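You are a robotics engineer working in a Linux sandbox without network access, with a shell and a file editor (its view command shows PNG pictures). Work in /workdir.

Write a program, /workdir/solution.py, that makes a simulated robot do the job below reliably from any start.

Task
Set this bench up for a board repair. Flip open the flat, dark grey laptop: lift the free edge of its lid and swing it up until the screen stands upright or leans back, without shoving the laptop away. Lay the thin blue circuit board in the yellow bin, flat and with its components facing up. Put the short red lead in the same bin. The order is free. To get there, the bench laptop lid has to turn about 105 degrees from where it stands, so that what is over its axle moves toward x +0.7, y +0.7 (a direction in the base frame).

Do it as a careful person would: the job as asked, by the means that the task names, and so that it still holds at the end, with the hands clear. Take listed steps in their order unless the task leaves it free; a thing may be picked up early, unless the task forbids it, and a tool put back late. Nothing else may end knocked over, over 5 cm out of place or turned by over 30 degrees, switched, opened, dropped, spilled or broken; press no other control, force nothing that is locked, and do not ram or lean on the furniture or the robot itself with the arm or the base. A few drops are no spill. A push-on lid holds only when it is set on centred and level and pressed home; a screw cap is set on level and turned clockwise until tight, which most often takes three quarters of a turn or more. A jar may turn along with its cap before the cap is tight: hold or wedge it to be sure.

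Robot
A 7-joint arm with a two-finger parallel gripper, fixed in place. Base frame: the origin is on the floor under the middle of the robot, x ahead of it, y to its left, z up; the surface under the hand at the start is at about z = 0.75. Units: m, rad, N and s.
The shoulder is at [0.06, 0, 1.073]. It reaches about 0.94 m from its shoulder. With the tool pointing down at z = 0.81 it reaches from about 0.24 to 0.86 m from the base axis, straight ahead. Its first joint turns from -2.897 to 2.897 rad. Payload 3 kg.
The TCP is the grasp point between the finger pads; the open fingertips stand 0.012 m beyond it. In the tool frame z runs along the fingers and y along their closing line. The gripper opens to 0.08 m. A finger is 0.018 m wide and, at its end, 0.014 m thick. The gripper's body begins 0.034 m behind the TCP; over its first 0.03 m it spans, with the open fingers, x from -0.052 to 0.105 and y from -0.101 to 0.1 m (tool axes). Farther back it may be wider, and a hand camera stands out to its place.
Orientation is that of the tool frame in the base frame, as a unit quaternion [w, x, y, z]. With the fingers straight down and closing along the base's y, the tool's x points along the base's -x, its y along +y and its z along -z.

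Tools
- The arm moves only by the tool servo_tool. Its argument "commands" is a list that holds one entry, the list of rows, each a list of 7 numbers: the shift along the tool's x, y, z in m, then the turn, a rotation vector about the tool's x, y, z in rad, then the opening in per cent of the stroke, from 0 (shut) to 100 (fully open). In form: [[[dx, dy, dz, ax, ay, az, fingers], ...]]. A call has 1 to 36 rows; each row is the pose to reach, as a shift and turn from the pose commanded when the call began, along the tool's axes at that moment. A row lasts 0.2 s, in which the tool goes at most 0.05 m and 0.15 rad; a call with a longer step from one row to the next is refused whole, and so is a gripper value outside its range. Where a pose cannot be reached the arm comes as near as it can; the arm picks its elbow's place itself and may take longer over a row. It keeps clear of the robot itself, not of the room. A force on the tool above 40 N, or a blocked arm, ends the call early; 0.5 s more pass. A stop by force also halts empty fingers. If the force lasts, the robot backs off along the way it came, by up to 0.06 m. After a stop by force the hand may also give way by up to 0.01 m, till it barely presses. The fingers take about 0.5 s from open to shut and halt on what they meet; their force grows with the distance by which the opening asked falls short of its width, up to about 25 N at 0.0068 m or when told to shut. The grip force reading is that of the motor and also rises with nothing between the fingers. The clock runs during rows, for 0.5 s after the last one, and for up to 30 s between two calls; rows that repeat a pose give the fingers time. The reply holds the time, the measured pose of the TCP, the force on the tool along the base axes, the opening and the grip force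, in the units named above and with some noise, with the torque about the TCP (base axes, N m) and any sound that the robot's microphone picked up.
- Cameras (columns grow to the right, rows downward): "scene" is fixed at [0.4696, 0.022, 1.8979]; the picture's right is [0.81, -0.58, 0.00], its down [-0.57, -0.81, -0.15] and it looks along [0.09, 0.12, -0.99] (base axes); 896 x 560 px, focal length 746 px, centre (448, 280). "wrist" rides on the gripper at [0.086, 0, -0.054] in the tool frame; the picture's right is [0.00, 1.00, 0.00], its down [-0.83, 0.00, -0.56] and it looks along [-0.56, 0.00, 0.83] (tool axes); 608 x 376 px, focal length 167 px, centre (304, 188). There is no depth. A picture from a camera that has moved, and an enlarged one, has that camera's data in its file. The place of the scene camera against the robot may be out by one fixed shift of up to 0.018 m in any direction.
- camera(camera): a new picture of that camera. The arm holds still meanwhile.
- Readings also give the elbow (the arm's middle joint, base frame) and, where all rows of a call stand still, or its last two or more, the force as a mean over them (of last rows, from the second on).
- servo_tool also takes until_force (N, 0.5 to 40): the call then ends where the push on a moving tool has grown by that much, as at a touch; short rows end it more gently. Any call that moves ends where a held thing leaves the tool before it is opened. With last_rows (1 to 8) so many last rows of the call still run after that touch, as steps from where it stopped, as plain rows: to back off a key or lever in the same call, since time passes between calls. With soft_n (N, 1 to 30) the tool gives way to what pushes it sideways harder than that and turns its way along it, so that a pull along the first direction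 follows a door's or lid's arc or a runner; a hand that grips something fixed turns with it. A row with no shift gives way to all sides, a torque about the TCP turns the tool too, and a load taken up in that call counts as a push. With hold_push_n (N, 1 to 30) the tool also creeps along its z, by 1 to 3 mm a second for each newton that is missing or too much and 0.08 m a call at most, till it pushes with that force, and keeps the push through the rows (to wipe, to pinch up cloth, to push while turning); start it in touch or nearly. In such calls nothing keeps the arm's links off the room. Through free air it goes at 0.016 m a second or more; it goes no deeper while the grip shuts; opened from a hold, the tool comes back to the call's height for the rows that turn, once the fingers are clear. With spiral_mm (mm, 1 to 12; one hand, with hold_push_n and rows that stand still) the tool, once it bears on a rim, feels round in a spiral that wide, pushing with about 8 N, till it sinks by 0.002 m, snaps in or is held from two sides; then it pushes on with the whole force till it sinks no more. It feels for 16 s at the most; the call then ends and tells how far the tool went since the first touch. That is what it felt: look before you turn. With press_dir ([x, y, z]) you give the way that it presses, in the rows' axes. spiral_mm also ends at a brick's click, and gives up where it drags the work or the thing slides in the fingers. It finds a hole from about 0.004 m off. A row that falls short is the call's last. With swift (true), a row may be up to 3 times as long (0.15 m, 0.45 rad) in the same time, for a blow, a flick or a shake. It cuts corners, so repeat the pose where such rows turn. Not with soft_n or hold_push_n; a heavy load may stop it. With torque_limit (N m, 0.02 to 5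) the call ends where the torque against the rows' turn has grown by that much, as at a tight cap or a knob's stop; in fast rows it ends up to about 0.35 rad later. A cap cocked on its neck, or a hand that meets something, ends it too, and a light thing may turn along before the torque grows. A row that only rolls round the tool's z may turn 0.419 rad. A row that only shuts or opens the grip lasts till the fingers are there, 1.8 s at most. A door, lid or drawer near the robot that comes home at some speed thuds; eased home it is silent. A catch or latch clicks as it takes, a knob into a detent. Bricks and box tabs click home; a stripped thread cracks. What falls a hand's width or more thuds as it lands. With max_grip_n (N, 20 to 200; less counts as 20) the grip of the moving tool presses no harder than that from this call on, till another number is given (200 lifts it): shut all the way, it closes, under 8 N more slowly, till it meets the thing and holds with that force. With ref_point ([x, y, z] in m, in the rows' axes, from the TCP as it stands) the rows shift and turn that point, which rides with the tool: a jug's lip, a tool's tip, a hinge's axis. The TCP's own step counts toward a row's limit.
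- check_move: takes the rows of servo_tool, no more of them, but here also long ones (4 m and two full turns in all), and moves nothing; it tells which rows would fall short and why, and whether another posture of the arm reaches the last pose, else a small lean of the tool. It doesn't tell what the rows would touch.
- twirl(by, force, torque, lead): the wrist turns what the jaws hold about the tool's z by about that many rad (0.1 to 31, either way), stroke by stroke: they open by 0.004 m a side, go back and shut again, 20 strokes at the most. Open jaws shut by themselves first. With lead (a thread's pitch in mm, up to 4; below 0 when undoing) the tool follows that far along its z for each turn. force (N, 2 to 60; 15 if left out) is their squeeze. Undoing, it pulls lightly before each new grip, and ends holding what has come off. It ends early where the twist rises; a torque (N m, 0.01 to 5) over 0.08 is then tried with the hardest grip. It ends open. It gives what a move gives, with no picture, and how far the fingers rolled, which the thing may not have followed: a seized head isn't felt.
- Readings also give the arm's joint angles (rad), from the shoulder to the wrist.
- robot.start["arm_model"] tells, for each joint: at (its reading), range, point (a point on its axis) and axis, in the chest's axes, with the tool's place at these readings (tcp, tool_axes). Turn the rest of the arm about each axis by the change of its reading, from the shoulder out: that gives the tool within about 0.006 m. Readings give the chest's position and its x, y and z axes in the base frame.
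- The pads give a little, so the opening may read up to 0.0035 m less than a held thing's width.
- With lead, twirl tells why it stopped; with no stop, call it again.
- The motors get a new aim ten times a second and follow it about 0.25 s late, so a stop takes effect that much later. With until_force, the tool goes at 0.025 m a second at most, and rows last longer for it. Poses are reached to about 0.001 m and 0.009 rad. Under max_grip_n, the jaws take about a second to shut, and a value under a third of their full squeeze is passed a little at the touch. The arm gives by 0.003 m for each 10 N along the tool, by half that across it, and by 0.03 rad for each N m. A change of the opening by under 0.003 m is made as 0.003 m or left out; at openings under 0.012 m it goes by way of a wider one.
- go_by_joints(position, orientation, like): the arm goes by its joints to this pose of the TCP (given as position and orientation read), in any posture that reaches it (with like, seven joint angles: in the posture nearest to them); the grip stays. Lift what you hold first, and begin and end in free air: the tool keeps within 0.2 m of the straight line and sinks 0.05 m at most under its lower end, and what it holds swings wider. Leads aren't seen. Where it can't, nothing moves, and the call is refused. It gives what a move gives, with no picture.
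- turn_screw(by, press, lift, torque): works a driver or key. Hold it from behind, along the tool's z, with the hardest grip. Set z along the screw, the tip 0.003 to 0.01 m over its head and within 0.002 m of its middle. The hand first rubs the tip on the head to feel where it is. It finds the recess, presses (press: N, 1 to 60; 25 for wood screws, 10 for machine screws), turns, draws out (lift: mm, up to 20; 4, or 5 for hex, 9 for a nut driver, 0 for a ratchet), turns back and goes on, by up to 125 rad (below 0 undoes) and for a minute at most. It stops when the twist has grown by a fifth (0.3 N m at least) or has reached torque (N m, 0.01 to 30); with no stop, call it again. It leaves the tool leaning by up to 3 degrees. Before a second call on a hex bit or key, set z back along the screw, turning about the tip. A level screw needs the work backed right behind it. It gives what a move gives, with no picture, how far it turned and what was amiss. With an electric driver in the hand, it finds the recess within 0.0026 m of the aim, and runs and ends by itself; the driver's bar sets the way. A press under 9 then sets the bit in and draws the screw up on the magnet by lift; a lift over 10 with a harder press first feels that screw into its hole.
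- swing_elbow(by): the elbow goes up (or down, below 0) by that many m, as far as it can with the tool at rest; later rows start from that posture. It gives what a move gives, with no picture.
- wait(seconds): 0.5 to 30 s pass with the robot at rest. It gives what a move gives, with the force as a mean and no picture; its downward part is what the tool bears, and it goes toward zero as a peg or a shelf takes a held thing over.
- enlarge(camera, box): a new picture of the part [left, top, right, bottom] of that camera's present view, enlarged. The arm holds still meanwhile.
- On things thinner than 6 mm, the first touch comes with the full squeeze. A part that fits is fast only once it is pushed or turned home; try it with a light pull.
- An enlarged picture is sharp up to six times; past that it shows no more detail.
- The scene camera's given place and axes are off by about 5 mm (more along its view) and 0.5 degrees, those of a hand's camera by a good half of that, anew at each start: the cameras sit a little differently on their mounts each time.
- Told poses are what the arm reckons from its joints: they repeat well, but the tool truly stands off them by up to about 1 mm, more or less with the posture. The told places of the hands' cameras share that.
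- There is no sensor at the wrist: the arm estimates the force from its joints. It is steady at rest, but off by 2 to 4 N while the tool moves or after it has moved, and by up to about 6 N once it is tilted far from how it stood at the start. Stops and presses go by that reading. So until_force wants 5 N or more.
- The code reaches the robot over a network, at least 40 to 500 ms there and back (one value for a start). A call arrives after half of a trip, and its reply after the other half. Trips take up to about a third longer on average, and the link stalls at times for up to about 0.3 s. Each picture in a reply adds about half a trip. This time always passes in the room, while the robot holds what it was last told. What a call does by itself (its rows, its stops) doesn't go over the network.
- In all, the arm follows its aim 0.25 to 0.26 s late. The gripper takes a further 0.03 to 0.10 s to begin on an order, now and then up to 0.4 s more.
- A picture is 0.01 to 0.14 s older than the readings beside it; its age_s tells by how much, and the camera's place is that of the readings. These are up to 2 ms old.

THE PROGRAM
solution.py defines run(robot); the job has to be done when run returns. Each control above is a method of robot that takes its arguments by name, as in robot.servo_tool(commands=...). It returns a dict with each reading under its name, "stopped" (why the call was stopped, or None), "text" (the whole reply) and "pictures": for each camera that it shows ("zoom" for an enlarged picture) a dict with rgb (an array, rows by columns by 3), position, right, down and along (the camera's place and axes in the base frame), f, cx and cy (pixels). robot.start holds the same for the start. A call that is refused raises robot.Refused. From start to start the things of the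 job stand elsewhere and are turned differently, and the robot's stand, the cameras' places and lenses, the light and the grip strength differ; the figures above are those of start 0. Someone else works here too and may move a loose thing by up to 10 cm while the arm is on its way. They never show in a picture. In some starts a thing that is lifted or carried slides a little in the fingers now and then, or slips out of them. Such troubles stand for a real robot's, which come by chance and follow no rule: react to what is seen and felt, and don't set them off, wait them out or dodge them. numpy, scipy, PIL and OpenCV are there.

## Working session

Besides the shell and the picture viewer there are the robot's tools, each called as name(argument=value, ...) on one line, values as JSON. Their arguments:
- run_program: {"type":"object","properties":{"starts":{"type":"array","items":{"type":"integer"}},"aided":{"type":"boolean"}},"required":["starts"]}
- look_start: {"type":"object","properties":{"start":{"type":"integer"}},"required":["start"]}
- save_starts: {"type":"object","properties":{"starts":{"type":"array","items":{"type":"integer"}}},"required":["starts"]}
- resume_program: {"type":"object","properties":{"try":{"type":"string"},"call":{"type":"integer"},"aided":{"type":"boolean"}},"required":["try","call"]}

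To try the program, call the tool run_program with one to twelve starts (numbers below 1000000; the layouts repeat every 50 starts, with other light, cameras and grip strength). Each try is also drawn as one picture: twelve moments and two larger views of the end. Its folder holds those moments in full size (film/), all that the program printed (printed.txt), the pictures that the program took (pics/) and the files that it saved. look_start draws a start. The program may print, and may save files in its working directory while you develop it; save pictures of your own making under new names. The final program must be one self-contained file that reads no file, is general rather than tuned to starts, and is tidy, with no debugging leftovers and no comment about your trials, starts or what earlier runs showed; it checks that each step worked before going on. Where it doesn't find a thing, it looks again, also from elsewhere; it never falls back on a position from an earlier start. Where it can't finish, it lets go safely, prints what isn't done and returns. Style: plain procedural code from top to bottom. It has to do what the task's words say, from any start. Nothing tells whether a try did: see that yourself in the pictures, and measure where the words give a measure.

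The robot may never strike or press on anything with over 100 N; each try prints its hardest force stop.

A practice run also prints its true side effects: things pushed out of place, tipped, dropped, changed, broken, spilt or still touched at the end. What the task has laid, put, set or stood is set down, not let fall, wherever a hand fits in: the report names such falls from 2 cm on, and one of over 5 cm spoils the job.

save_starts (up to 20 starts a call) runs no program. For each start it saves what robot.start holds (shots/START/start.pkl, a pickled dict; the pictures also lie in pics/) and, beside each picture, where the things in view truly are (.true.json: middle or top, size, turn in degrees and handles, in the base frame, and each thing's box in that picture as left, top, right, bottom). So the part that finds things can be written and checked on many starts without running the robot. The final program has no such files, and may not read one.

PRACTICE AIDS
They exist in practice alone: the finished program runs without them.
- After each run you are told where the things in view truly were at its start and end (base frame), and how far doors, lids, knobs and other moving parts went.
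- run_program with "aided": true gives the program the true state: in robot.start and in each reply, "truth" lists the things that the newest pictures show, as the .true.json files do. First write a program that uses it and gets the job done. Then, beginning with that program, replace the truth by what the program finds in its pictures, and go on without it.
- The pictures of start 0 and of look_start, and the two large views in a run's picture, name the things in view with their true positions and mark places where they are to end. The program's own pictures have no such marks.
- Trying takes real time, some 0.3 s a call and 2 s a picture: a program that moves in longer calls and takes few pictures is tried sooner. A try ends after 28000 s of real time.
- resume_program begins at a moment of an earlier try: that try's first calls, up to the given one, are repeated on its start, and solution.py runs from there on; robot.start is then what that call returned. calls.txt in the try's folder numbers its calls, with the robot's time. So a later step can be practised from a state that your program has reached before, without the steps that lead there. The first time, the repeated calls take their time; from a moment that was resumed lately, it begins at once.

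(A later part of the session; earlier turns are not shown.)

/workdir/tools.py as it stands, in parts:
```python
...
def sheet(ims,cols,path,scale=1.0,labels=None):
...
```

run_program(starts=[30,31,32,33,34,35,36,37,38,39])

```text
start 30: the program ran to its end; ended at 148 s after 90 calls; force stops 0; side effects: none; picture: runs/029_start30/film.png
truly, at the start (base frame, m): bench laptop lid middle [0.352, 0.383, 0.774], turned to -0.0 degrees (shut 0.0, open 125.0); motor driver board middle [0.516, 0.135, 0.756], turned -46.0 degrees; yellow parts bin 901 top [0.67, 0.291, 0.754], turned -37.0 degrees; red spliced lead middle [0.853, 0.025, 0.755], turned -34.0 degrees
truly, at the end (base frame, m): bench laptop lid middle [0.454, 0.486, 0.883], turned to 104.8 degrees (shut 0.0, open 125.0); motor driver board middle [0.651, 0.271, 0.76], turned -37.0 degrees; yellow parts bin 901 top [0.67, 0.291, 0.754], turned -37.0 degrees; red spliced lead middle [0.629, 0.238, 0.759], turned -37.0 degrees; bench laptop middle [0.35, 0.384, 0.759], turned -46.0 degrees; yellow parts bin middle [0.67, 0.291, 0.81], turned -37.0 degrees
truly, parts that move: bench laptop lid turns from 0 (shut) to 125 (open) degrees: -0 at the start, -0 to 104.8 on the way, 104.8 at the end
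Setback: the board is not where it was seen
The bench is set up.

start 31: the program ran to its end; ended at 152 s after 83 calls; force stops 0; side effects: none; picture: runs/029_start31/film.png
truly, at the start (base frame, m): bench laptop lid middle [0.359, 0.377, 0.774], turned to -0.0 degrees (shut 0.0, open 125.0); motor driver board middle [0.721, -0.008, 0.756], turned 47.0 degrees; yellow parts bin 901 top [0.677, 0.285, 0.754], turned -37.0 degrees; red spliced lead middle [0.858, 0.06, 0.755], turned -100.0 degrees
truly, at the end (base frame, m): bench laptop lid middle [0.462, 0.48, 0.883], turned to 104.8 degrees (shut 0.0, open 125.0); motor driver board middle [0.682, 0.283, 0.76], turned 142.0 degrees; yellow parts bin 901 top [0.677, 0.285, 0.754], turned -37.0 degrees; red spliced lead middle [0.64, 0.234, 0.759], turned -36.0 degrees; bench laptop middle [0.358, 0.377, 0.759], turned -45.0 degrees; yellow parts bin middle [0.677, 0.285, 0.81], turned -37.0 degrees
truly, parts that move: bench laptop lid turns from 0 (shut) to 125 (open) degrees: -0 at the start, -0 to 104.8 on the way, 104.8 at the end
The bench is set up.

start 32: the program ran to its end; ended at 137 s after 82 calls; force stops 0; side effects: none; picture: runs/029_start32/film.png
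truly, at the start (base frame, m): bench laptop lid middle [0.33, 0.387, 0.774], turned to -0.0 degrees (shut 0.0, open 125.0); motor driver board middle [0.584, 0.089, 0.756], turned 135.0 degrees; yellow parts bin 901 top [0.648, 0.295, 0.754], turned -37.0 degrees; red spliced lead middle [0.793, 0.049, 0.755], turned 92.0 degrees; bench laptop middle [0.33, 0.387, 0.759], turned -45.0 degrees
truly, at the end (base frame, m): bench laptop lid middle [0.434, 0.491, 0.882], turned to 105.8 degrees (shut 0.0, open 125.0); motor driver board middle [0.657, 0.293, 0.76], turned 143.0 degrees; yellow parts bin 901 top [0.648, 0.295, 0.754], turned -37.0 degrees; red spliced lead middle [0.61, 0.241, 0.759], turned 143.0 degrees; bench laptop middle [0.329, 0.387, 0.759], turned -45.0 degrees; yellow parts bin middle [0.648, 0.295, 0.81], turned -37.0 degrees
truly, parts that move: bench laptop lid turns from 0 (shut) to 125 (open) degrees: -0 at the start, -0 to 105.8 on the way, 105.8 at the end
The bench is set up.

start 33: the program ran to its end; ended at 244 s after 132 calls; force stops 0; side effects: none; picture: runs/029_start33/film.png
truly, at the start (base frame, m): bench laptop lid middle [0.438, 0.439, 0.774], turned to -0.0 degrees (shut 0.0, open 125.0); motor driver board middle [0.842, 0.047, 0.756], turned -47.0 degrees; yellow parts bin 901 top [0.756, 0.347, 0.754], turned -37.0 degrees; red spliced lead middle [0.74, -0.016, 0.755], turned 26.0 degrees
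truly, at the end (base frame, m): bench laptop lid middle [0.54, 0.543, 0.883], turned to 105.2 degrees (shut 0.0, open 125.0); motor driver board middle [0.763, 0.344, 0.76], turned 143.0 degrees; yellow parts bin 901 top [0.756, 0.347, 0.754], turned -37.0 degrees; red spliced lead middle [0.712, 0.295, 0.759], turned -37.0 degrees; bench laptop middle [0.435, 0.441, 0.759], turned -46.0 degrees; yellow parts bin middle [0.756, 0.347, 0.81], turned -37.0 degrees
truly, parts that move: bench laptop lid turns from 0 (shut) to 125 (open) degrees: -0 at the start, -0 to 105.2 on the way, 105.2 at the end
Setback: stopped in row 5: the held thing left the tool; the commanded pose is now the measured one
Setback: stopped in row 6: the held thing left the tool; the commanded pose is now the measured one
The bench is set up.

start 34: the program ran to its end; ended at 171 s after 94 calls; force stops 0; side effects: none; picture: runs/029_start34/film.png
truly, at the start (base frame, m): bench laptop lid middle [0.52, 0.037, 0.774], turned to -0.0 degrees (shut 0.0, open 125.0); motor driver board middle [0.485, -0.502, 0.756], turned -55.0 degrees; yellow parts bin 901 top [0.68, -0.253, 0.754], turned -82.0 degrees; red spliced lead middle [0.388, -0.638, 0.755], turned -42.0 degrees
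truly, at the end (base frame, m): bench laptop lid middle [0.666, 0.037, 0.883], turned to 105.1 degrees (shut 0.0, open 125.0); motor driver board middle [0.683, -0.26, 0.76], turned 98.0 degrees; yellow parts bin 901 top [0.68, -0.253, 0.754], turned -82.0 degrees; red spliced lead middle [0.63, -0.26, 0.759], turned -86.0 degrees; bench laptop middle [0.52, 0.037, 0.759], turned -90.0 degrees; yellow parts bin middle [0.68, -0.253, 0.81], turned -82.0 degrees
truly, parts that move: bench laptop lid turns from 0 (shut) to 125 (open) degrees: -0 at the start, -0 to 105.1 on the way, 105.1 at the end
Setback: stopped in row 4: the held thing left the tool; the commanded pose is now the measured one
The bench is set up.

start 35: the program ran to its end; ended at 227 s after 116 calls; force stops 0; side effects: none; picture: runs/029_start35/film.png
truly, at the start (base frame, m): bench laptop lid middle [0.383, 0.494, 0.774], turned to -0.0 degrees (shut 0.0, open 125.0); motor driver board middle [0.532, 0.213, 0.756], turned 6.0 degrees; yellow parts bin 901 top [0.701, 0.402, 0.754], turned -37.0 degrees; red spliced lead middle [0.899, 0.288, 0.755], turned -34.0 degrees
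truly, at the end (base frame, m): bench laptop lid middle [0.485, 0.597, 0.883], turned to 104.9 degrees (shut 0.0, open 125.0); motor driver board middle [0.707, 0.4, 0.76], turned 143.0 degrees; yellow parts bin 901 top [0.701, 0.402, 0.754], turned -37.0 degrees; red spliced lead middle [0.659, 0.35, 0.759], turned -37.0 degrees; bench laptop middle [0.381, 0.494, 0.759], turned -45.0 degrees; yellow parts bin middle [0.701, 0.402, 0.81], turned -37.0 degrees
truly, parts that move: bench laptop lid turns from 0 (shut) to 125 (open) degrees: -0 at the start, -0 to 104.9 on the way, 104.9 at the end
The bench is set up.

start 36: the program ran to its end; ended at 190 s after 93 calls; force stops 0; side effects: none; picture: runs/029_start36/film.png
truly, at the start (base frame, m): bench laptop lid middle [0.384, 0.37, 0.774], turned to -0.0 degrees (shut 0.0, open 125.0); motor driver board middle [0.81, 0.129, 0.756], turned 49.0 degrees; yellow parts bin 901 top [0.702, 0.278, 0.754], turned -37.0 degrees; red spliced lead middle [0.682, 0.039, 0.755], turned -9.0 degrees
truly, at the end (base frame, m): bench laptop lid middle [0.488, 0.474, 0.882], turned to 105.7 degrees (shut 0.0, open 125.0); motor driver board middle [0.708, 0.275, 0.76], turned 143.0 degrees; yellow parts bin 901 top [0.702, 0.278, 0.754], turned -37.0 degrees; red spliced lead middle [0.662, 0.223, 0.759], turned -37.0 degrees; bench laptop middle [0.383, 0.37, 0.759], turned -45.0 degrees; yellow parts bin middle [0.702, 0.278, 0.81], turned -37.0 degrees
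truly, parts that move: bench laptop lid turns from 0 (shut) to 125 (open) degrees: -0 at the start, -0 to 105.7 on the way, 105.7 at the end
Setback: the board is not where it was seen
The bench is set up.

start 37: the program ran to its end; ended at 188 s after 108 calls; force stops 0; side effects: none; picture: runs/029_start37/film.png
truly, at the start (base frame, m): bench laptop lid middle [0.395, 0.34, 0.774], turned to -0.0 degrees (shut 0.0, open 125.0); motor driver board middle [0.799, 0.091, 0.756], turned -105.0 degrees; yellow parts bin 901 top [0.713, 0.248, 0.754], turned -37.0 degrees; red spliced lead middle [0.635, 0.011, 0.755], turned 96.0 degrees; bench laptop middle [0.395, 0.34, 0.759], turned -45.0 degrees
truly, at the end (base frame, m): bench laptop lid middle [0.499, 0.444, 0.882], turned to 105.3 degrees (shut 0.0, open 125.0); motor driver board middle [0.694, 0.227, 0.76], turned -37.0 degrees; yellow parts bin 901 top [0.713, 0.248, 0.754], turned -37.0 degrees; red spliced lead middle [0.673, 0.186, 0.759], turned 123.0 degrees; bench laptop middle [0.395, 0.34, 0.759], turned -45.0 degrees; yellow parts bin middle [0.713, 0.248, 0.81], turned -37.0 degrees
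truly, parts that move: bench laptop lid turns from 0 (shut) to 125 (open) degrees: -0 at the start, -0 to 105.3 on the way, 105.3 at the end
Setback: the board is not where it was seen
The bench is set up.

start 38: the program ran to its end; ended at 146 s after 85 calls; force stops 0; side effects: none; picture: runs/029_start38/film.png
truly, at the start (base frame, m): bench laptop lid middle [0.33, 0.476, 0.774], turned to -0.0 degrees (shut 0.0, open 125.0); motor driver board middle [0.719, 0.07, 0.756], turned 150.0 degrees; yellow parts bin 901 top [0.648, 0.384, 0.754], turned -37.0 degrees; red spliced lead middle [0.8, 0.238, 0.755], turned -51.0 degrees
truly, at the end (base frame, m): bench laptop lid middle [0.433, 0.579, 0.882], turned to 106.0 degrees (shut 0.0, open 125.0); motor driver board middle [0.654, 0.382, 0.76], turned 143.0 degrees; yellow parts bin 901 top [0.648, 0.384, 0.754], turned -37.0 degrees; red spliced lead middle [0.61, 0.329, 0.759], turned -36.0 degrees; bench laptop middle [0.327, 0.476, 0.759], turned -46.0 degrees; yellow parts bin middle [0.648, 0.384, 0.81], turned -37.0 degrees
truly, parts that move: bench laptop lid turns from 0 (shut) to 125 (open) degrees: -0 at the start, -0 to 106 on the way, 106 at the end
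The bench is set up.

start 39: the program ran to its end; ended at 208 s after 117 calls; force stops 0; side effects: none; picture: runs/029_start39/film.png
truly, at the start (base frame, m): bench laptop lid middle [0.57, -0.08, 0.774], turned to -0.0 degrees (shut 0.0, open 125.0); motor driver board middle [0.603, -0.534, 0.756], turned -101.0 degrees; yellow parts bin 901 top [0.73, -0.37, 0.754], turned -82.0 degrees; red spliced lead middle [0.47, -0.709, 0.755], turned 13.0 degrees
truly, at the end (base frame, m): bench laptop lid middle [0.717, -0.08, 0.882], turned to 105.7 degrees (shut 0.0, open 125.0); motor driver board middle [0.733, -0.375, 0.76], turned 98.0 degrees; yellow parts bin 901 top [0.73, -0.37, 0.754], turned -82.0 degrees; red spliced lead middle [0.663, -0.384, 0.759], turned 96.0 degrees; bench laptop middle [0.569, -0.08, 0.759], turned -90.0 degrees; yellow parts bin middle [0.73, -0.37, 0.81], turned -82.0 degrees
truly, parts that move: bench laptop lid turns from 0 (shut) to 125 (open) degrees: -0 at the start, -0 to 105.7 on the way, 105.7 at the end
The bench is set up.
```

```bash
cd /workdir && cp solution.py solution_029.py; cat > ends.py <<'EOF'
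from tools import *
import sys,glob
ims=[];lab=[]
for r in sorted(glob.glob(f'runs/{sys.argv[1]}_start*')):
    f=cv2.imread(r+'/film.png')[:,:,::-1]; P=sorted(glob.glob(r+'/pics/*wrist.png'))
    b=cv2.imread(P[-2])[:,:,::-1]
    ims.append(np.hstack([cv2.resize(f[600:1000,:640],(448,280),interpolation=cv2.INTER_AREA),cv2.resize(b[0:240,170:440],(315,280))])); lab.append(r.split('start')[1])
sheet(ims,2,'pics/ends.png',labels=lab)
EOF
python3 ends.py 029
```

```text
(no output)
```

View /workdir/pics/ends.png

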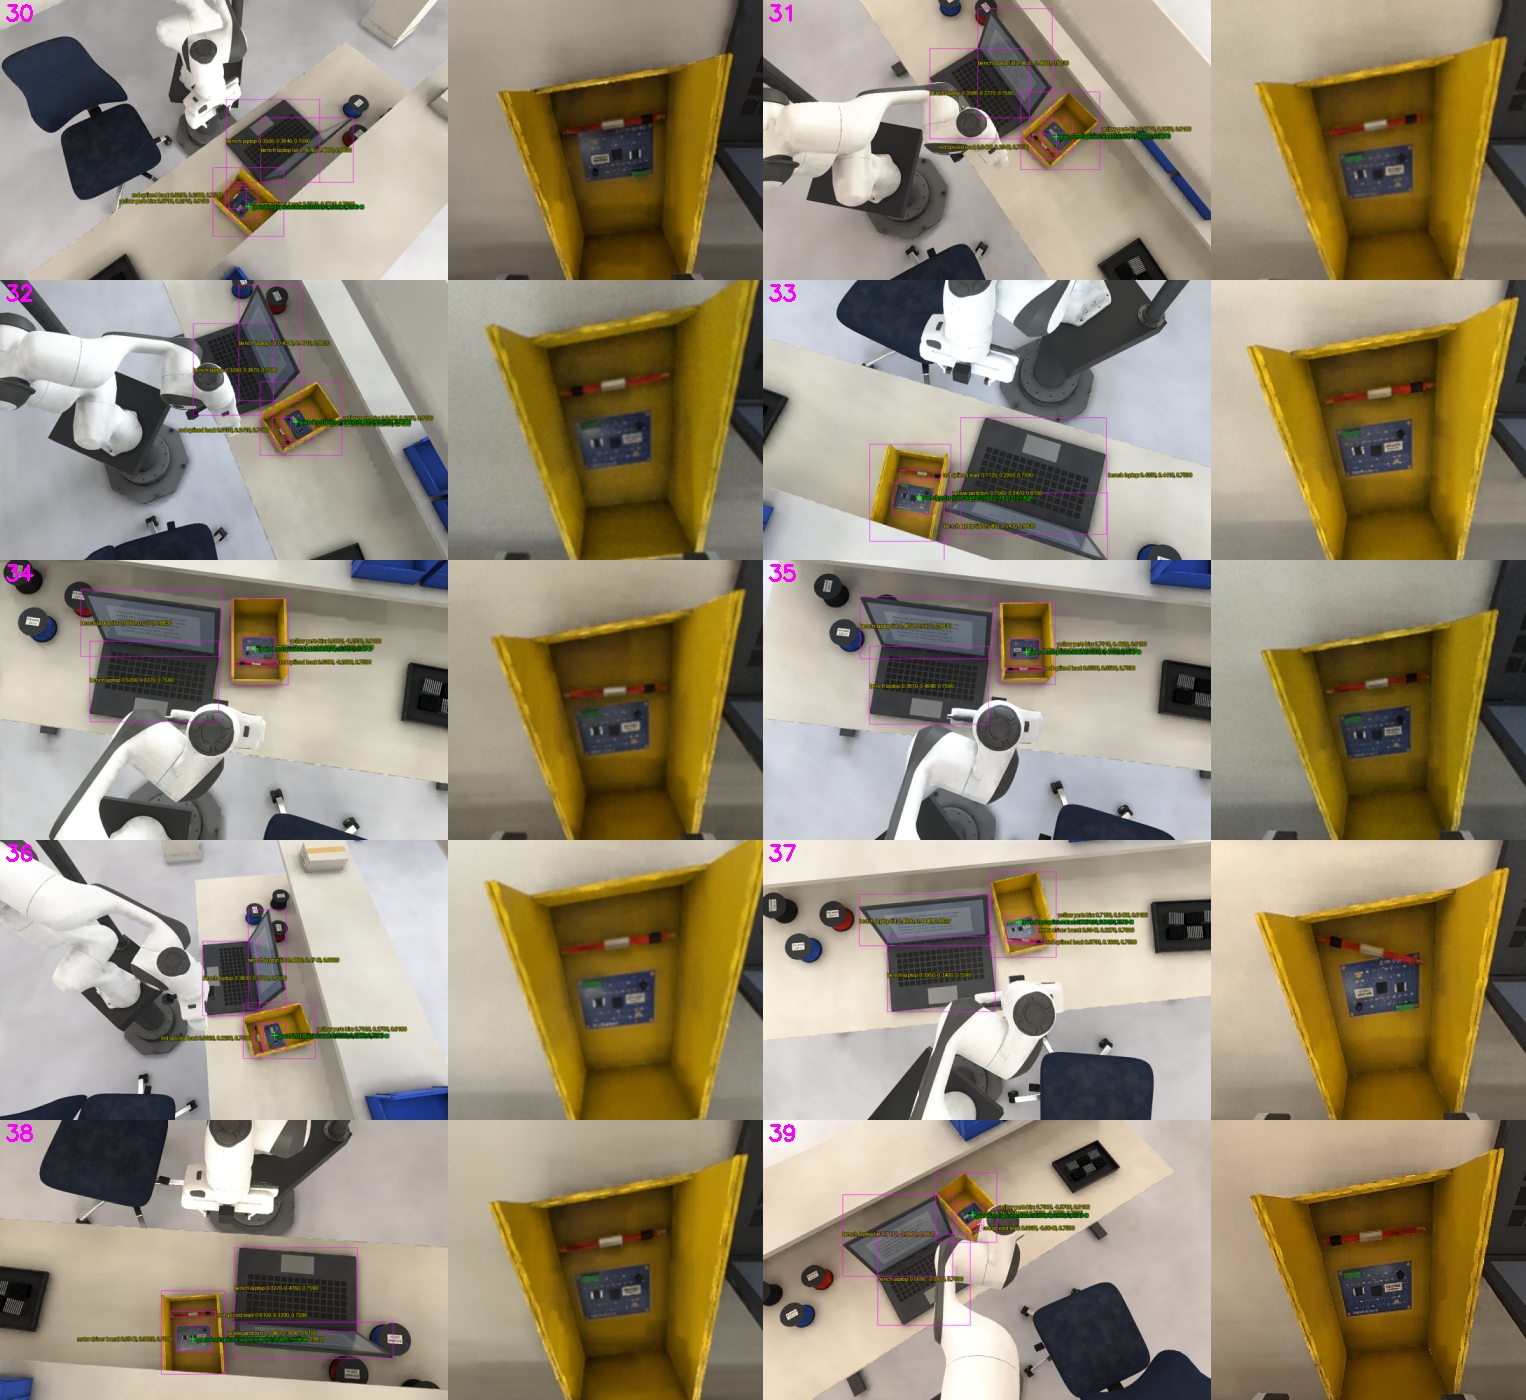

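run_program(starts=[40,41,42,43,44,45,46,47,48,49])

```text
start 40: the program ran to its end; ended at 188 s after 100 calls; force stops 0; side effects: none; picture: runs/030_start40/film.png
truly, at the start (base frame, m): bench laptop lid middle [0.446, 0.29, 0.774], turned to -0.0 degrees (shut 0.0, open 125.0); motor driver board middle [0.599, -0.035, 0.756], turned 89.0 degrees; yellow parts bin 901 top [0.764, 0.198, 0.754], turned -37.0 degrees; red spliced lead middle [0.936, -0.102, 0.755], turned 134.0 degrees; bench laptop middle [0.446, 0.29, 0.759], turned -45.0 degrees
truly, at the end (base frame, m): bench laptop lid middle [0.548, 0.393, 0.883], turned to 104.8 degrees (shut 0.0, open 125.0); motor driver board middle [0.771, 0.196, 0.76], turned 143.0 degrees; yellow parts bin 901 top [0.765, 0.198, 0.754], turned -37.0 degrees; red spliced lead middle [0.737, 0.164, 0.759], turned 141.0 degrees; bench laptop middle [0.445, 0.29, 0.759], turned -45.0 degrees; yellow parts bin middle [0.765, 0.198, 0.81], turned -37.0 degrees
truly, parts that move: bench laptop lid turns from 0 (shut) to 125 (open) degrees: -0 at the start, -0 to 104.8 on the way, 104.8 at the end
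The bench is set up.

start 41: the program ran to its end; ended at 164 s after 83 calls; force stops 0; side effects: none; picture: runs/030_start41/film.png
truly, at the start (base frame, m): bench laptop lid middle [0.274, 0.532, 0.774], turned to -0.0 degrees (shut 0.0, open 125.0); motor driver board middle [0.671, 0.259, 0.756], turned 150.0 degrees; yellow parts bin 901 top [0.592, 0.44, 0.754], turned -37.0 degrees; red spliced lead middle [0.593, 0.124, 0.755], turned -153.0 degrees; bench laptop middle [0.274, 0.532, 0.759], turned -45.0 degrees; blue wire spool middle [0.198, 0.792, 0.783], turned -45.0 degrees
truly, at the end (base frame, m): bench laptop lid middle [0.377, 0.636, 0.883], turned to 105.2 degrees (shut 0.0, open 125.0); motor driver board middle [0.599, 0.438, 0.76], turned 143.0 degrees; yellow parts bin 901 top [0.592, 0.44, 0.754], turned -37.0 degrees; red spliced lead middle [0.553, 0.385, 0.759], turned -37.0 degrees; bench laptop middle [0.273, 0.533, 0.759], turned -45.0 degrees; yellow parts bin middle [0.592, 0.44, 0.81], turned -37.0 degrees
truly, parts that move: bench laptop lid turns from 0 (shut) to 125 (open) degrees: -0 at the start, -0 to 105.2 on the way, 105.2 at the end
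The bench is set up.

start 42: the program ran to its end; ended at 140 s after 82 calls; force stops 0; side effects: none; picture: runs/030_start42/film.png
truly, at the start (base frame, m): bench laptop lid middle [0.385, 0.421, 0.774], turned to -0.0 degrees (shut 0.0, open 125.0); motor driver board middle [0.514, 0.179, 0.756], turned 141.0 degrees; yellow parts bin 901 top [0.704, 0.329, 0.754], turned -37.0 degrees; red spliced lead middle [0.781, 0.148, 0.755], turned 142.0 degrees
truly, at the end (base frame, m): bench laptop lid middle [0.488, 0.524, 0.883], turned to 104.7 degrees (shut 0.0, open 125.0); motor driver board middle [0.709, 0.328, 0.76], turned 143.0 degrees; yellow parts bin 901 top [0.704, 0.329, 0.754], turned -37.0 degrees; red spliced lead middle [0.664, 0.273, 0.759], turned 143.0 degrees; bench laptop middle [0.385, 0.421, 0.759], turned -45.0 degrees; yellow parts bin middle [0.704, 0.329, 0.81], turned -37.0 degrees
truly, parts that move: bench laptop lid turns from 0 (shut) to 125 (open) degrees: -0 at the start, -0 to 104.7 on the way, 104.7 at the end
The bench is set up.

start 43: the program ran to its end; ended at 161 s after 98 calls; force stops 0; side effects: none; picture: runs/030_start43/film.png
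truly, at the start (base frame, m): bench laptop lid middle [0.09, 0.42, 0.774], turned to -0.0 degrees (shut 0.0, open 125.0); motor driver board middle [0.517, 0.291, 0.756], turned 4.0 degrees; yellow parts bin 901 top [0.38, 0.58, 0.754], turned 8.0 degrees; red spliced lead middle [0.761, 0.466, 0.755], turned -172.0 degrees
truly, at the end (base frame, m): bench laptop lid middle [0.09, 0.566, 0.883], turned to 105.1 degrees (shut 0.0, open 125.0); motor driver board middle [0.381, 0.549, 0.76], turned 7.0 degrees; yellow parts bin 901 top [0.38, 0.58, 0.754], turned 8.0 degrees; red spliced lead middle [0.39, 0.492, 0.759], turned -157.0 degrees; bench laptop middle [0.09, 0.42, 0.759], turned 0.0 degrees; yellow parts bin middle [0.38, 0.58, 0.81], turned 8.0 degrees
truly, parts that move: bench laptop lid turns from 0 (shut) to 125 (open) degrees: -0 at the start, -0 to 105.1 on the way, 105.1 at the end
The bench is set up.

start 44: the program ran to its end; ended at 178 s after 105 calls; force stops 0; side effects: none; picture: runs/030_start44/film.png
truly, at the start (base frame, m): bench laptop lid middle [0.484, 0.322, 0.774], turned to -0.0 degrees (shut 0.0, open 125.0); motor driver board middle [0.841, 0.015, 0.756], turned 123.0 degrees; yellow parts bin 901 top [0.803, 0.23, 0.754], turned -37.0 degrees; red spliced lead middle [0.913, -0.185, 0.755], turned -97.0 degrees
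truly, at the end (base frame, m): bench laptop lid middle [0.587, 0.424, 0.883], turned to 104.7 degrees (shut 0.0, open 125.0); motor driver board middle [0.811, 0.227, 0.76], turned 143.0 degrees; yellow parts bin 901 top [0.803, 0.23, 0.754], turned -37.0 degrees; red spliced lead middle [0.76, 0.178, 0.759], turned -37.0 degrees; bench laptop middle [0.484, 0.322, 0.759], turned -45.0 degrees; yellow parts bin middle [0.803, 0.23, 0.81], turned -37.0 degrees
truly, parts that move: bench laptop lid turns from 0 (shut) to 125 (open) degrees: -0 at the start, -0 to 104.7 on the way, 104.7 at the end
The bench is set up.

start 45: the program ran to its end; ended at 176 s after 99 calls; force stops 0; side effects: none; picture: runs/030_start45/film.png
truly, at the start (base frame, m): bench laptop lid middle [0.074, 0.42, 0.774], turned to -0.0 degrees (shut 0.0, open 125.0); motor driver board middle [0.416, 0.306, 0.756], turned 27.0 degrees; yellow parts bin 901 top [0.364, 0.58, 0.754], turned 8.0 degrees; red spliced lead middle [0.732, 0.472, 0.755], turned 6.0 degrees; yellow parts bin middle [0.364, 0.58, 0.81], turned 8.0 degrees; blue parts bin middle [0.516, 0.809, 1.11], turned 1.0 degrees; bench laptop middle [0.074, 0.42, 0.759], turned 0.0 degrees
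truly, at the end (base frame, m): bench laptop lid middle [0.074, 0.567, 0.882], turned to 105.8 degrees (shut 0.0, open 125.0); motor driver board middle [0.37, 0.583, 0.76], turned -172.0 degrees; yellow parts bin 901 top [0.364, 0.58, 0.754], turned 8.0 degrees; red spliced lead middle [0.373, 0.512, 0.759], turned 7.0 degrees; bench laptop middle [0.073, 0.419, 0.759], turned 0.0 degrees; yellow parts bin middle [0.364, 0.58, 0.81], turned 8.0 degrees
truly, parts that move: bench laptop lid turns from 0 (shut) to 125 (open) degrees: -0 at the start, -0 to 105.8 on the way, 105.8 at the end
The bench is set up.

start 46: the program ran to its end; ended at 258 s after 136 calls; force stops 0; side effects: none; picture: runs/030_start46/film.png
truly, at the start (base frame, m): bench laptop lid middle [0.409, 0.397, 0.774], turned to -0.0 degrees (shut 0.0, open 125.0); motor driver board middle [0.576, 0.098, 0.756], turned -86.0 degrees; yellow parts bin 901 top [0.728, 0.305, 0.754], turned -37.0 degrees; red spliced lead middle [0.85, 0.123, 0.755], turned 119.0 degrees; bench laptop middle [0.409, 0.397, 0.759], turned -45.0 degrees
truly, at the end (base frame, m): bench laptop lid middle [0.513, 0.5, 0.883], turned to 104.9 degrees (shut 0.0, open 125.0); motor driver board middle [0.735, 0.303, 0.76], turned 142.0 degrees; yellow parts bin 901 top [0.728, 0.305, 0.754], turned -37.0 degrees; red spliced lead middle [0.688, 0.249, 0.759], turned 144.0 degrees; bench laptop middle [0.409, 0.397, 0.759], turned -45.0 degrees; yellow parts bin middle [0.728, 0.305, 0.81], turned -37.0 degrees
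truly, parts that move: bench laptop lid turns from 0 (shut) to 125 (open) degrees: -0 at the start, -0 to 104.9 on the way, 104.9 at the end
Setback: stopped in row 6: the held thing left the tool; the commanded pose is now the measured one
The bench is set up.

start 47: the program ran to its end; ended at 168 s after 98 calls; force stops 0; side effects: none; picture: runs/030_start47/film.png
truly, at the start (base frame, m): bench laptop lid middle [0.365, 0.421, 0.774], turned to -0.0 degrees (shut 0.0, open 125.0); motor driver board middle [0.652, -0.069, 0.756], turned 153.0 degrees; yellow parts bin 901 top [0.683, 0.33, 0.754], turned -37.0 degrees; red spliced lead middle [0.882, 0.035, 0.755], turned 172.0 degrees
truly, at the end (base frame, m): bench laptop lid middle [0.468, 0.525, 0.883], turned to 105.3 degrees (shut 0.0, open 125.0); motor driver board middle [0.672, 0.302, 0.76], turned 143.0 degrees; yellow parts bin 901 top [0.683, 0.33, 0.754], turned -37.0 degrees; red spliced lead middle [0.64, 0.278, 0.759], turned 143.0 degrees; bench laptop middle [0.364, 0.422, 0.759], turned -45.0 degrees; yellow parts bin middle [0.683, 0.33, 0.81], turned -37.0 degrees
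truly, parts that move: bench laptop lid turns from 0 (shut) to 125 (open) degrees: -0 at the start, -0 to 105.3 on the way, 105.3 at the end
The bench is set up.

start 48: the program ran to its end; ended at 180 s after 98 calls; force stops 0; side effects: none; picture: runs/030_start48/film.png
truly, at the start (base frame, m): bench laptop lid middle [0.398, 0.408, 0.774], turned to -0.0 degrees (shut 0.0, open 125.0); motor driver board middle [0.671, -0.038, 0.756], turned -101.0 degrees; yellow parts bin 901 top [0.716, 0.316, 0.754], turned -37.0 degrees; red spliced lead middle [0.844, 0.125, 0.755], turned -54.0 degrees
truly, at the end (base frame, m): bench laptop lid middle [0.501, 0.512, 0.883], turned to 105.0 degrees (shut 0.0, open 125.0); motor driver board middle [0.698, 0.293, 0.76], turned -37.0 degrees; yellow parts bin 901 top [0.716, 0.316, 0.754], turned -37.0 degrees; red spliced lead middle [0.666, 0.241, 0.759], turned -52.0 degrees; bench laptop middle [0.396, 0.409, 0.759], turned -45.0 degrees; yellow parts bin middle [0.716, 0.316, 0.81], turned -37.0 degrees
truly, parts that move: bench laptop lid turns from 0 (shut) to 125 (open) degrees: -0 at the start, -0 to 105 on the way, 105 at the end
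The bench is set up.

start 49: the program ran to its end; ended at 236 s after 151 calls; force stops 0; side effects: none; picture: runs/030_start49/film.png
truly, at the start (base frame, m): bench laptop lid middle [0.01, 0.47, 0.774], turned to -0.0 degrees (shut 0.0, open 125.0); motor driver board middle [0.265, 0.365, 0.756], turned 26.0 degrees; yellow parts bin 901 top [0.3, 0.63, 0.754], turned 8.0 degrees; red spliced lead middle [0.687, 0.639, 0.755], turned -81.0 degrees
truly, at the end (base frame, m): bench laptop lid middle [0.01, 0.616, 0.883], turned to 105.3 degrees (shut 0.0, open 125.0); motor driver board middle [0.308, 0.633, 0.76], turned -172.0 degrees; yellow parts bin 901 top [0.3, 0.63, 0.754], turned 8.0 degrees; red spliced lead middle [0.307, 0.572, 0.759], turned -172.0 degrees; bench laptop middle [0.01, 0.47, 0.759], turned 0.0 degrees; yellow parts bin middle [0.3, 0.63, 0.81], turned 8.0 degrees
truly, parts that move: bench laptop lid turns from 0 (shut) to 125 (open) degrees: -0 at the start, -0 to 105.3 on the way, 105.3 at the end
Setback: the board is not where it was seen
The bench is set up.
```

```bash
cd /workdir && md5sum solution.py solution_029.py && python3 ends.py 030 && ls -la pics/ends.png && wc -l solution.py && ls
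```

```text
b954422ffd33c816ea4e72d8f55afd56  solution.py
b954422ffd33c816ea4e72d8f55afd56  solution_029.py
-rw-r--r-- 1 agent agent 2706634 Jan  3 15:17 pics/ends.png
1145 solution.py
__pycache__
body.py
ends.py
exp_br.py
exp_drag.py
exp_hold.py
f0.txt
f1.txt
fuzz.py
hard_board.pkl
hard_lead.pkl
kin.py
lib0.py
mk.sh
mklid.py
mkworlds.py
pics
runs
shots
show.py
solution.py
solution_023.py
solution_029.py
src
st.py
start0
stuck
t1.py
t10.py
t11.py
t12.py
t13.py
t14.py
t15.py
t16.py
t17.py
t18.py
t19.py
t2.py
t20.py
t21.py
t22.py
t23.py
t24.py
t25.py
t26.py
t27.py
t28.py
t29.py
t3.py
t30.py
t31.py
t4.py
t5.py
t6.py
t7.py
t8.py
t9.py
tools.py
tr.sh
vt.py
worlds.pkl
```

View /workdir/pics/ends.png

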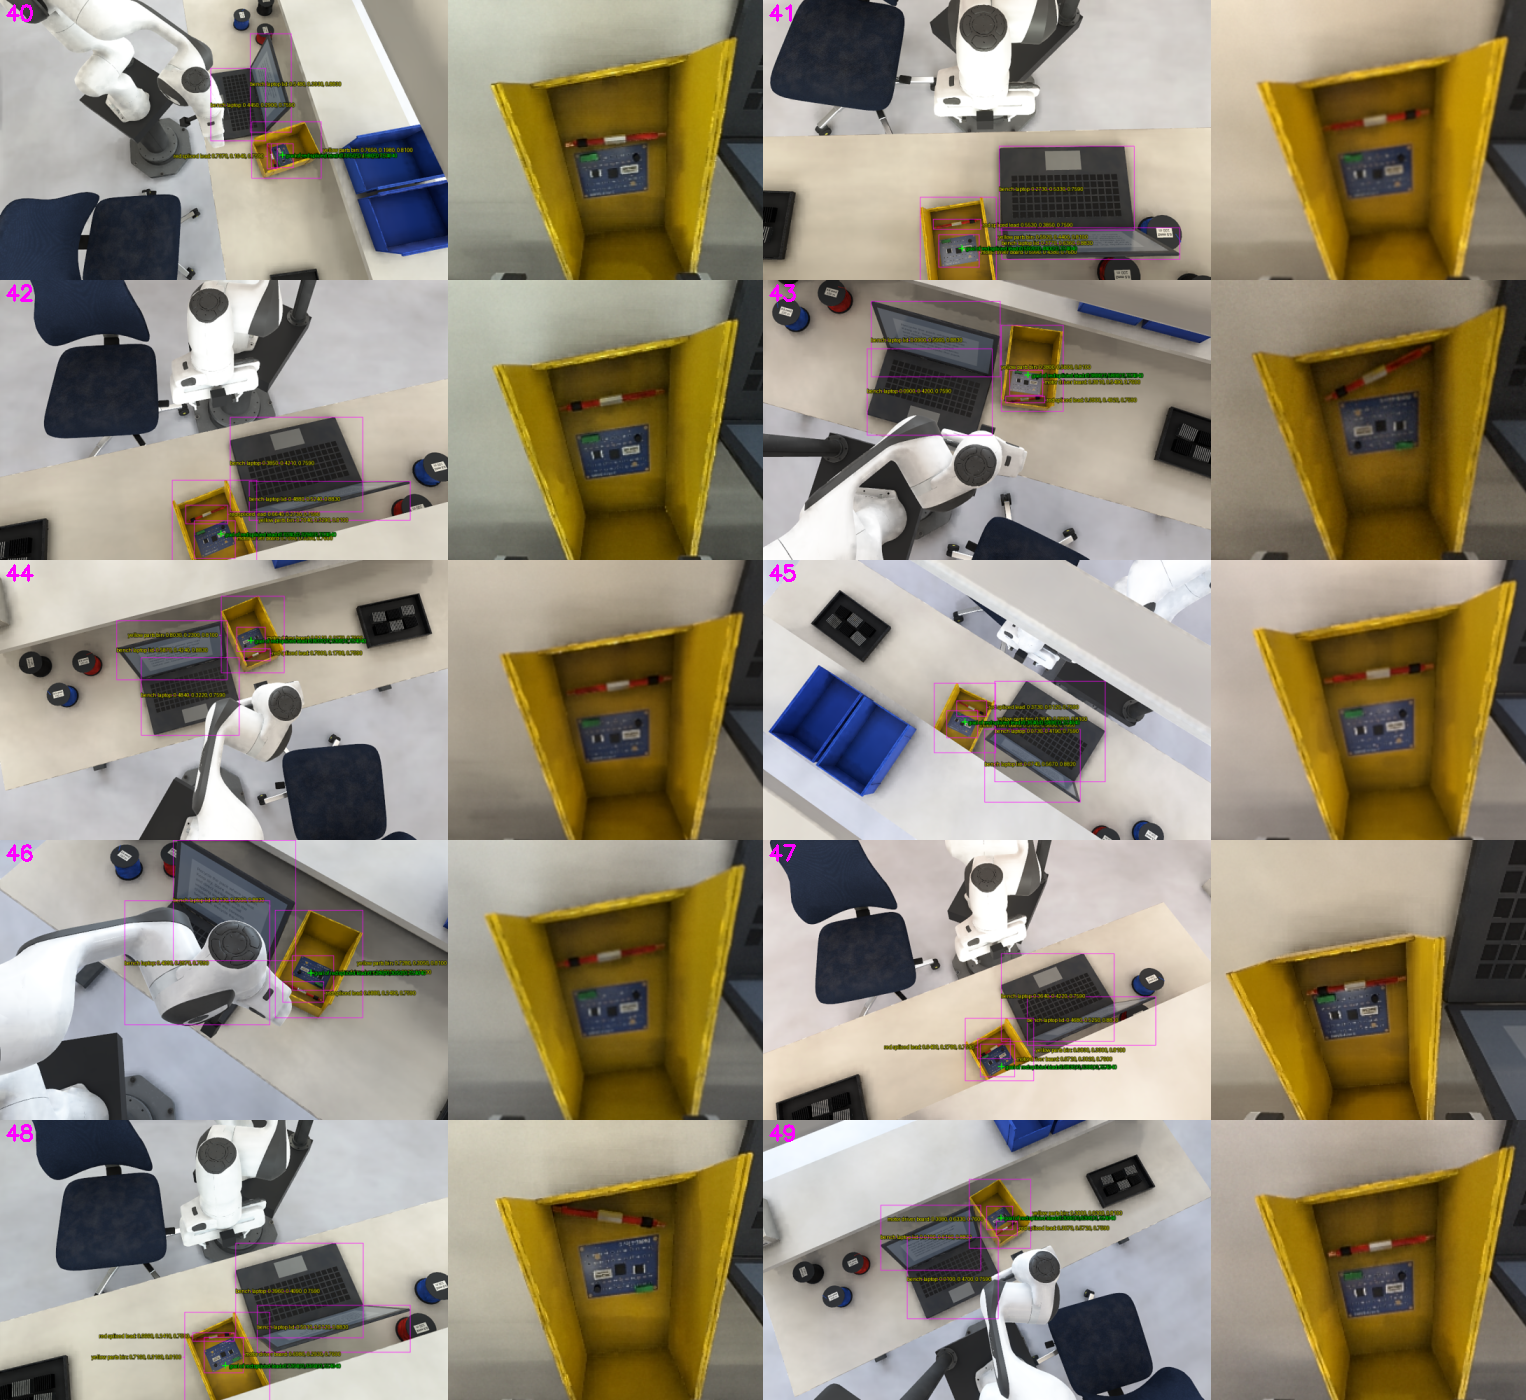

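```bash
cd /workdir && ls runs | tail -25 && for d in runs/030*; do echo "== $d"; cat $d/printed.txt 2>/dev/null | tail -8; done; python3 -m pyflakes solution.py; grep -nE "open\(|pickle|truth|imwrite|\.save\(" solution.py
```

```text
028_start74
028_start75
028_start77
028_start78
028_start79
029_start30
029_start31
029_start32
029_start33
029_start34
029_start35
029_start36
029_start37
029_start38
029_start39
030_start40
030_start41
030_start42
030_start43
030_start44
030_start45
030_start46
030_start47
030_start48
030_start49
== runs/030_start40
The bench is set up.
== runs/030_start41
The bench is set up.
== runs/030_start42
The bench is set up.
== runs/030_start43
The bench is set up.
== runs/030_start44
The bench is set up.
== runs/030_start45
The bench is set up.
== runs/030_start46
Setback: stopped in row 6: the held thing left the tool; the commanded pose is now the measured one
The bench is set up.
== runs/030_start47
The bench is set up.
== runs/030_start48
The bench is set up.
== runs/030_start49
Setback: the board is not where it was seen
The bench is set up.
python3.13: No module named pyflakes
```

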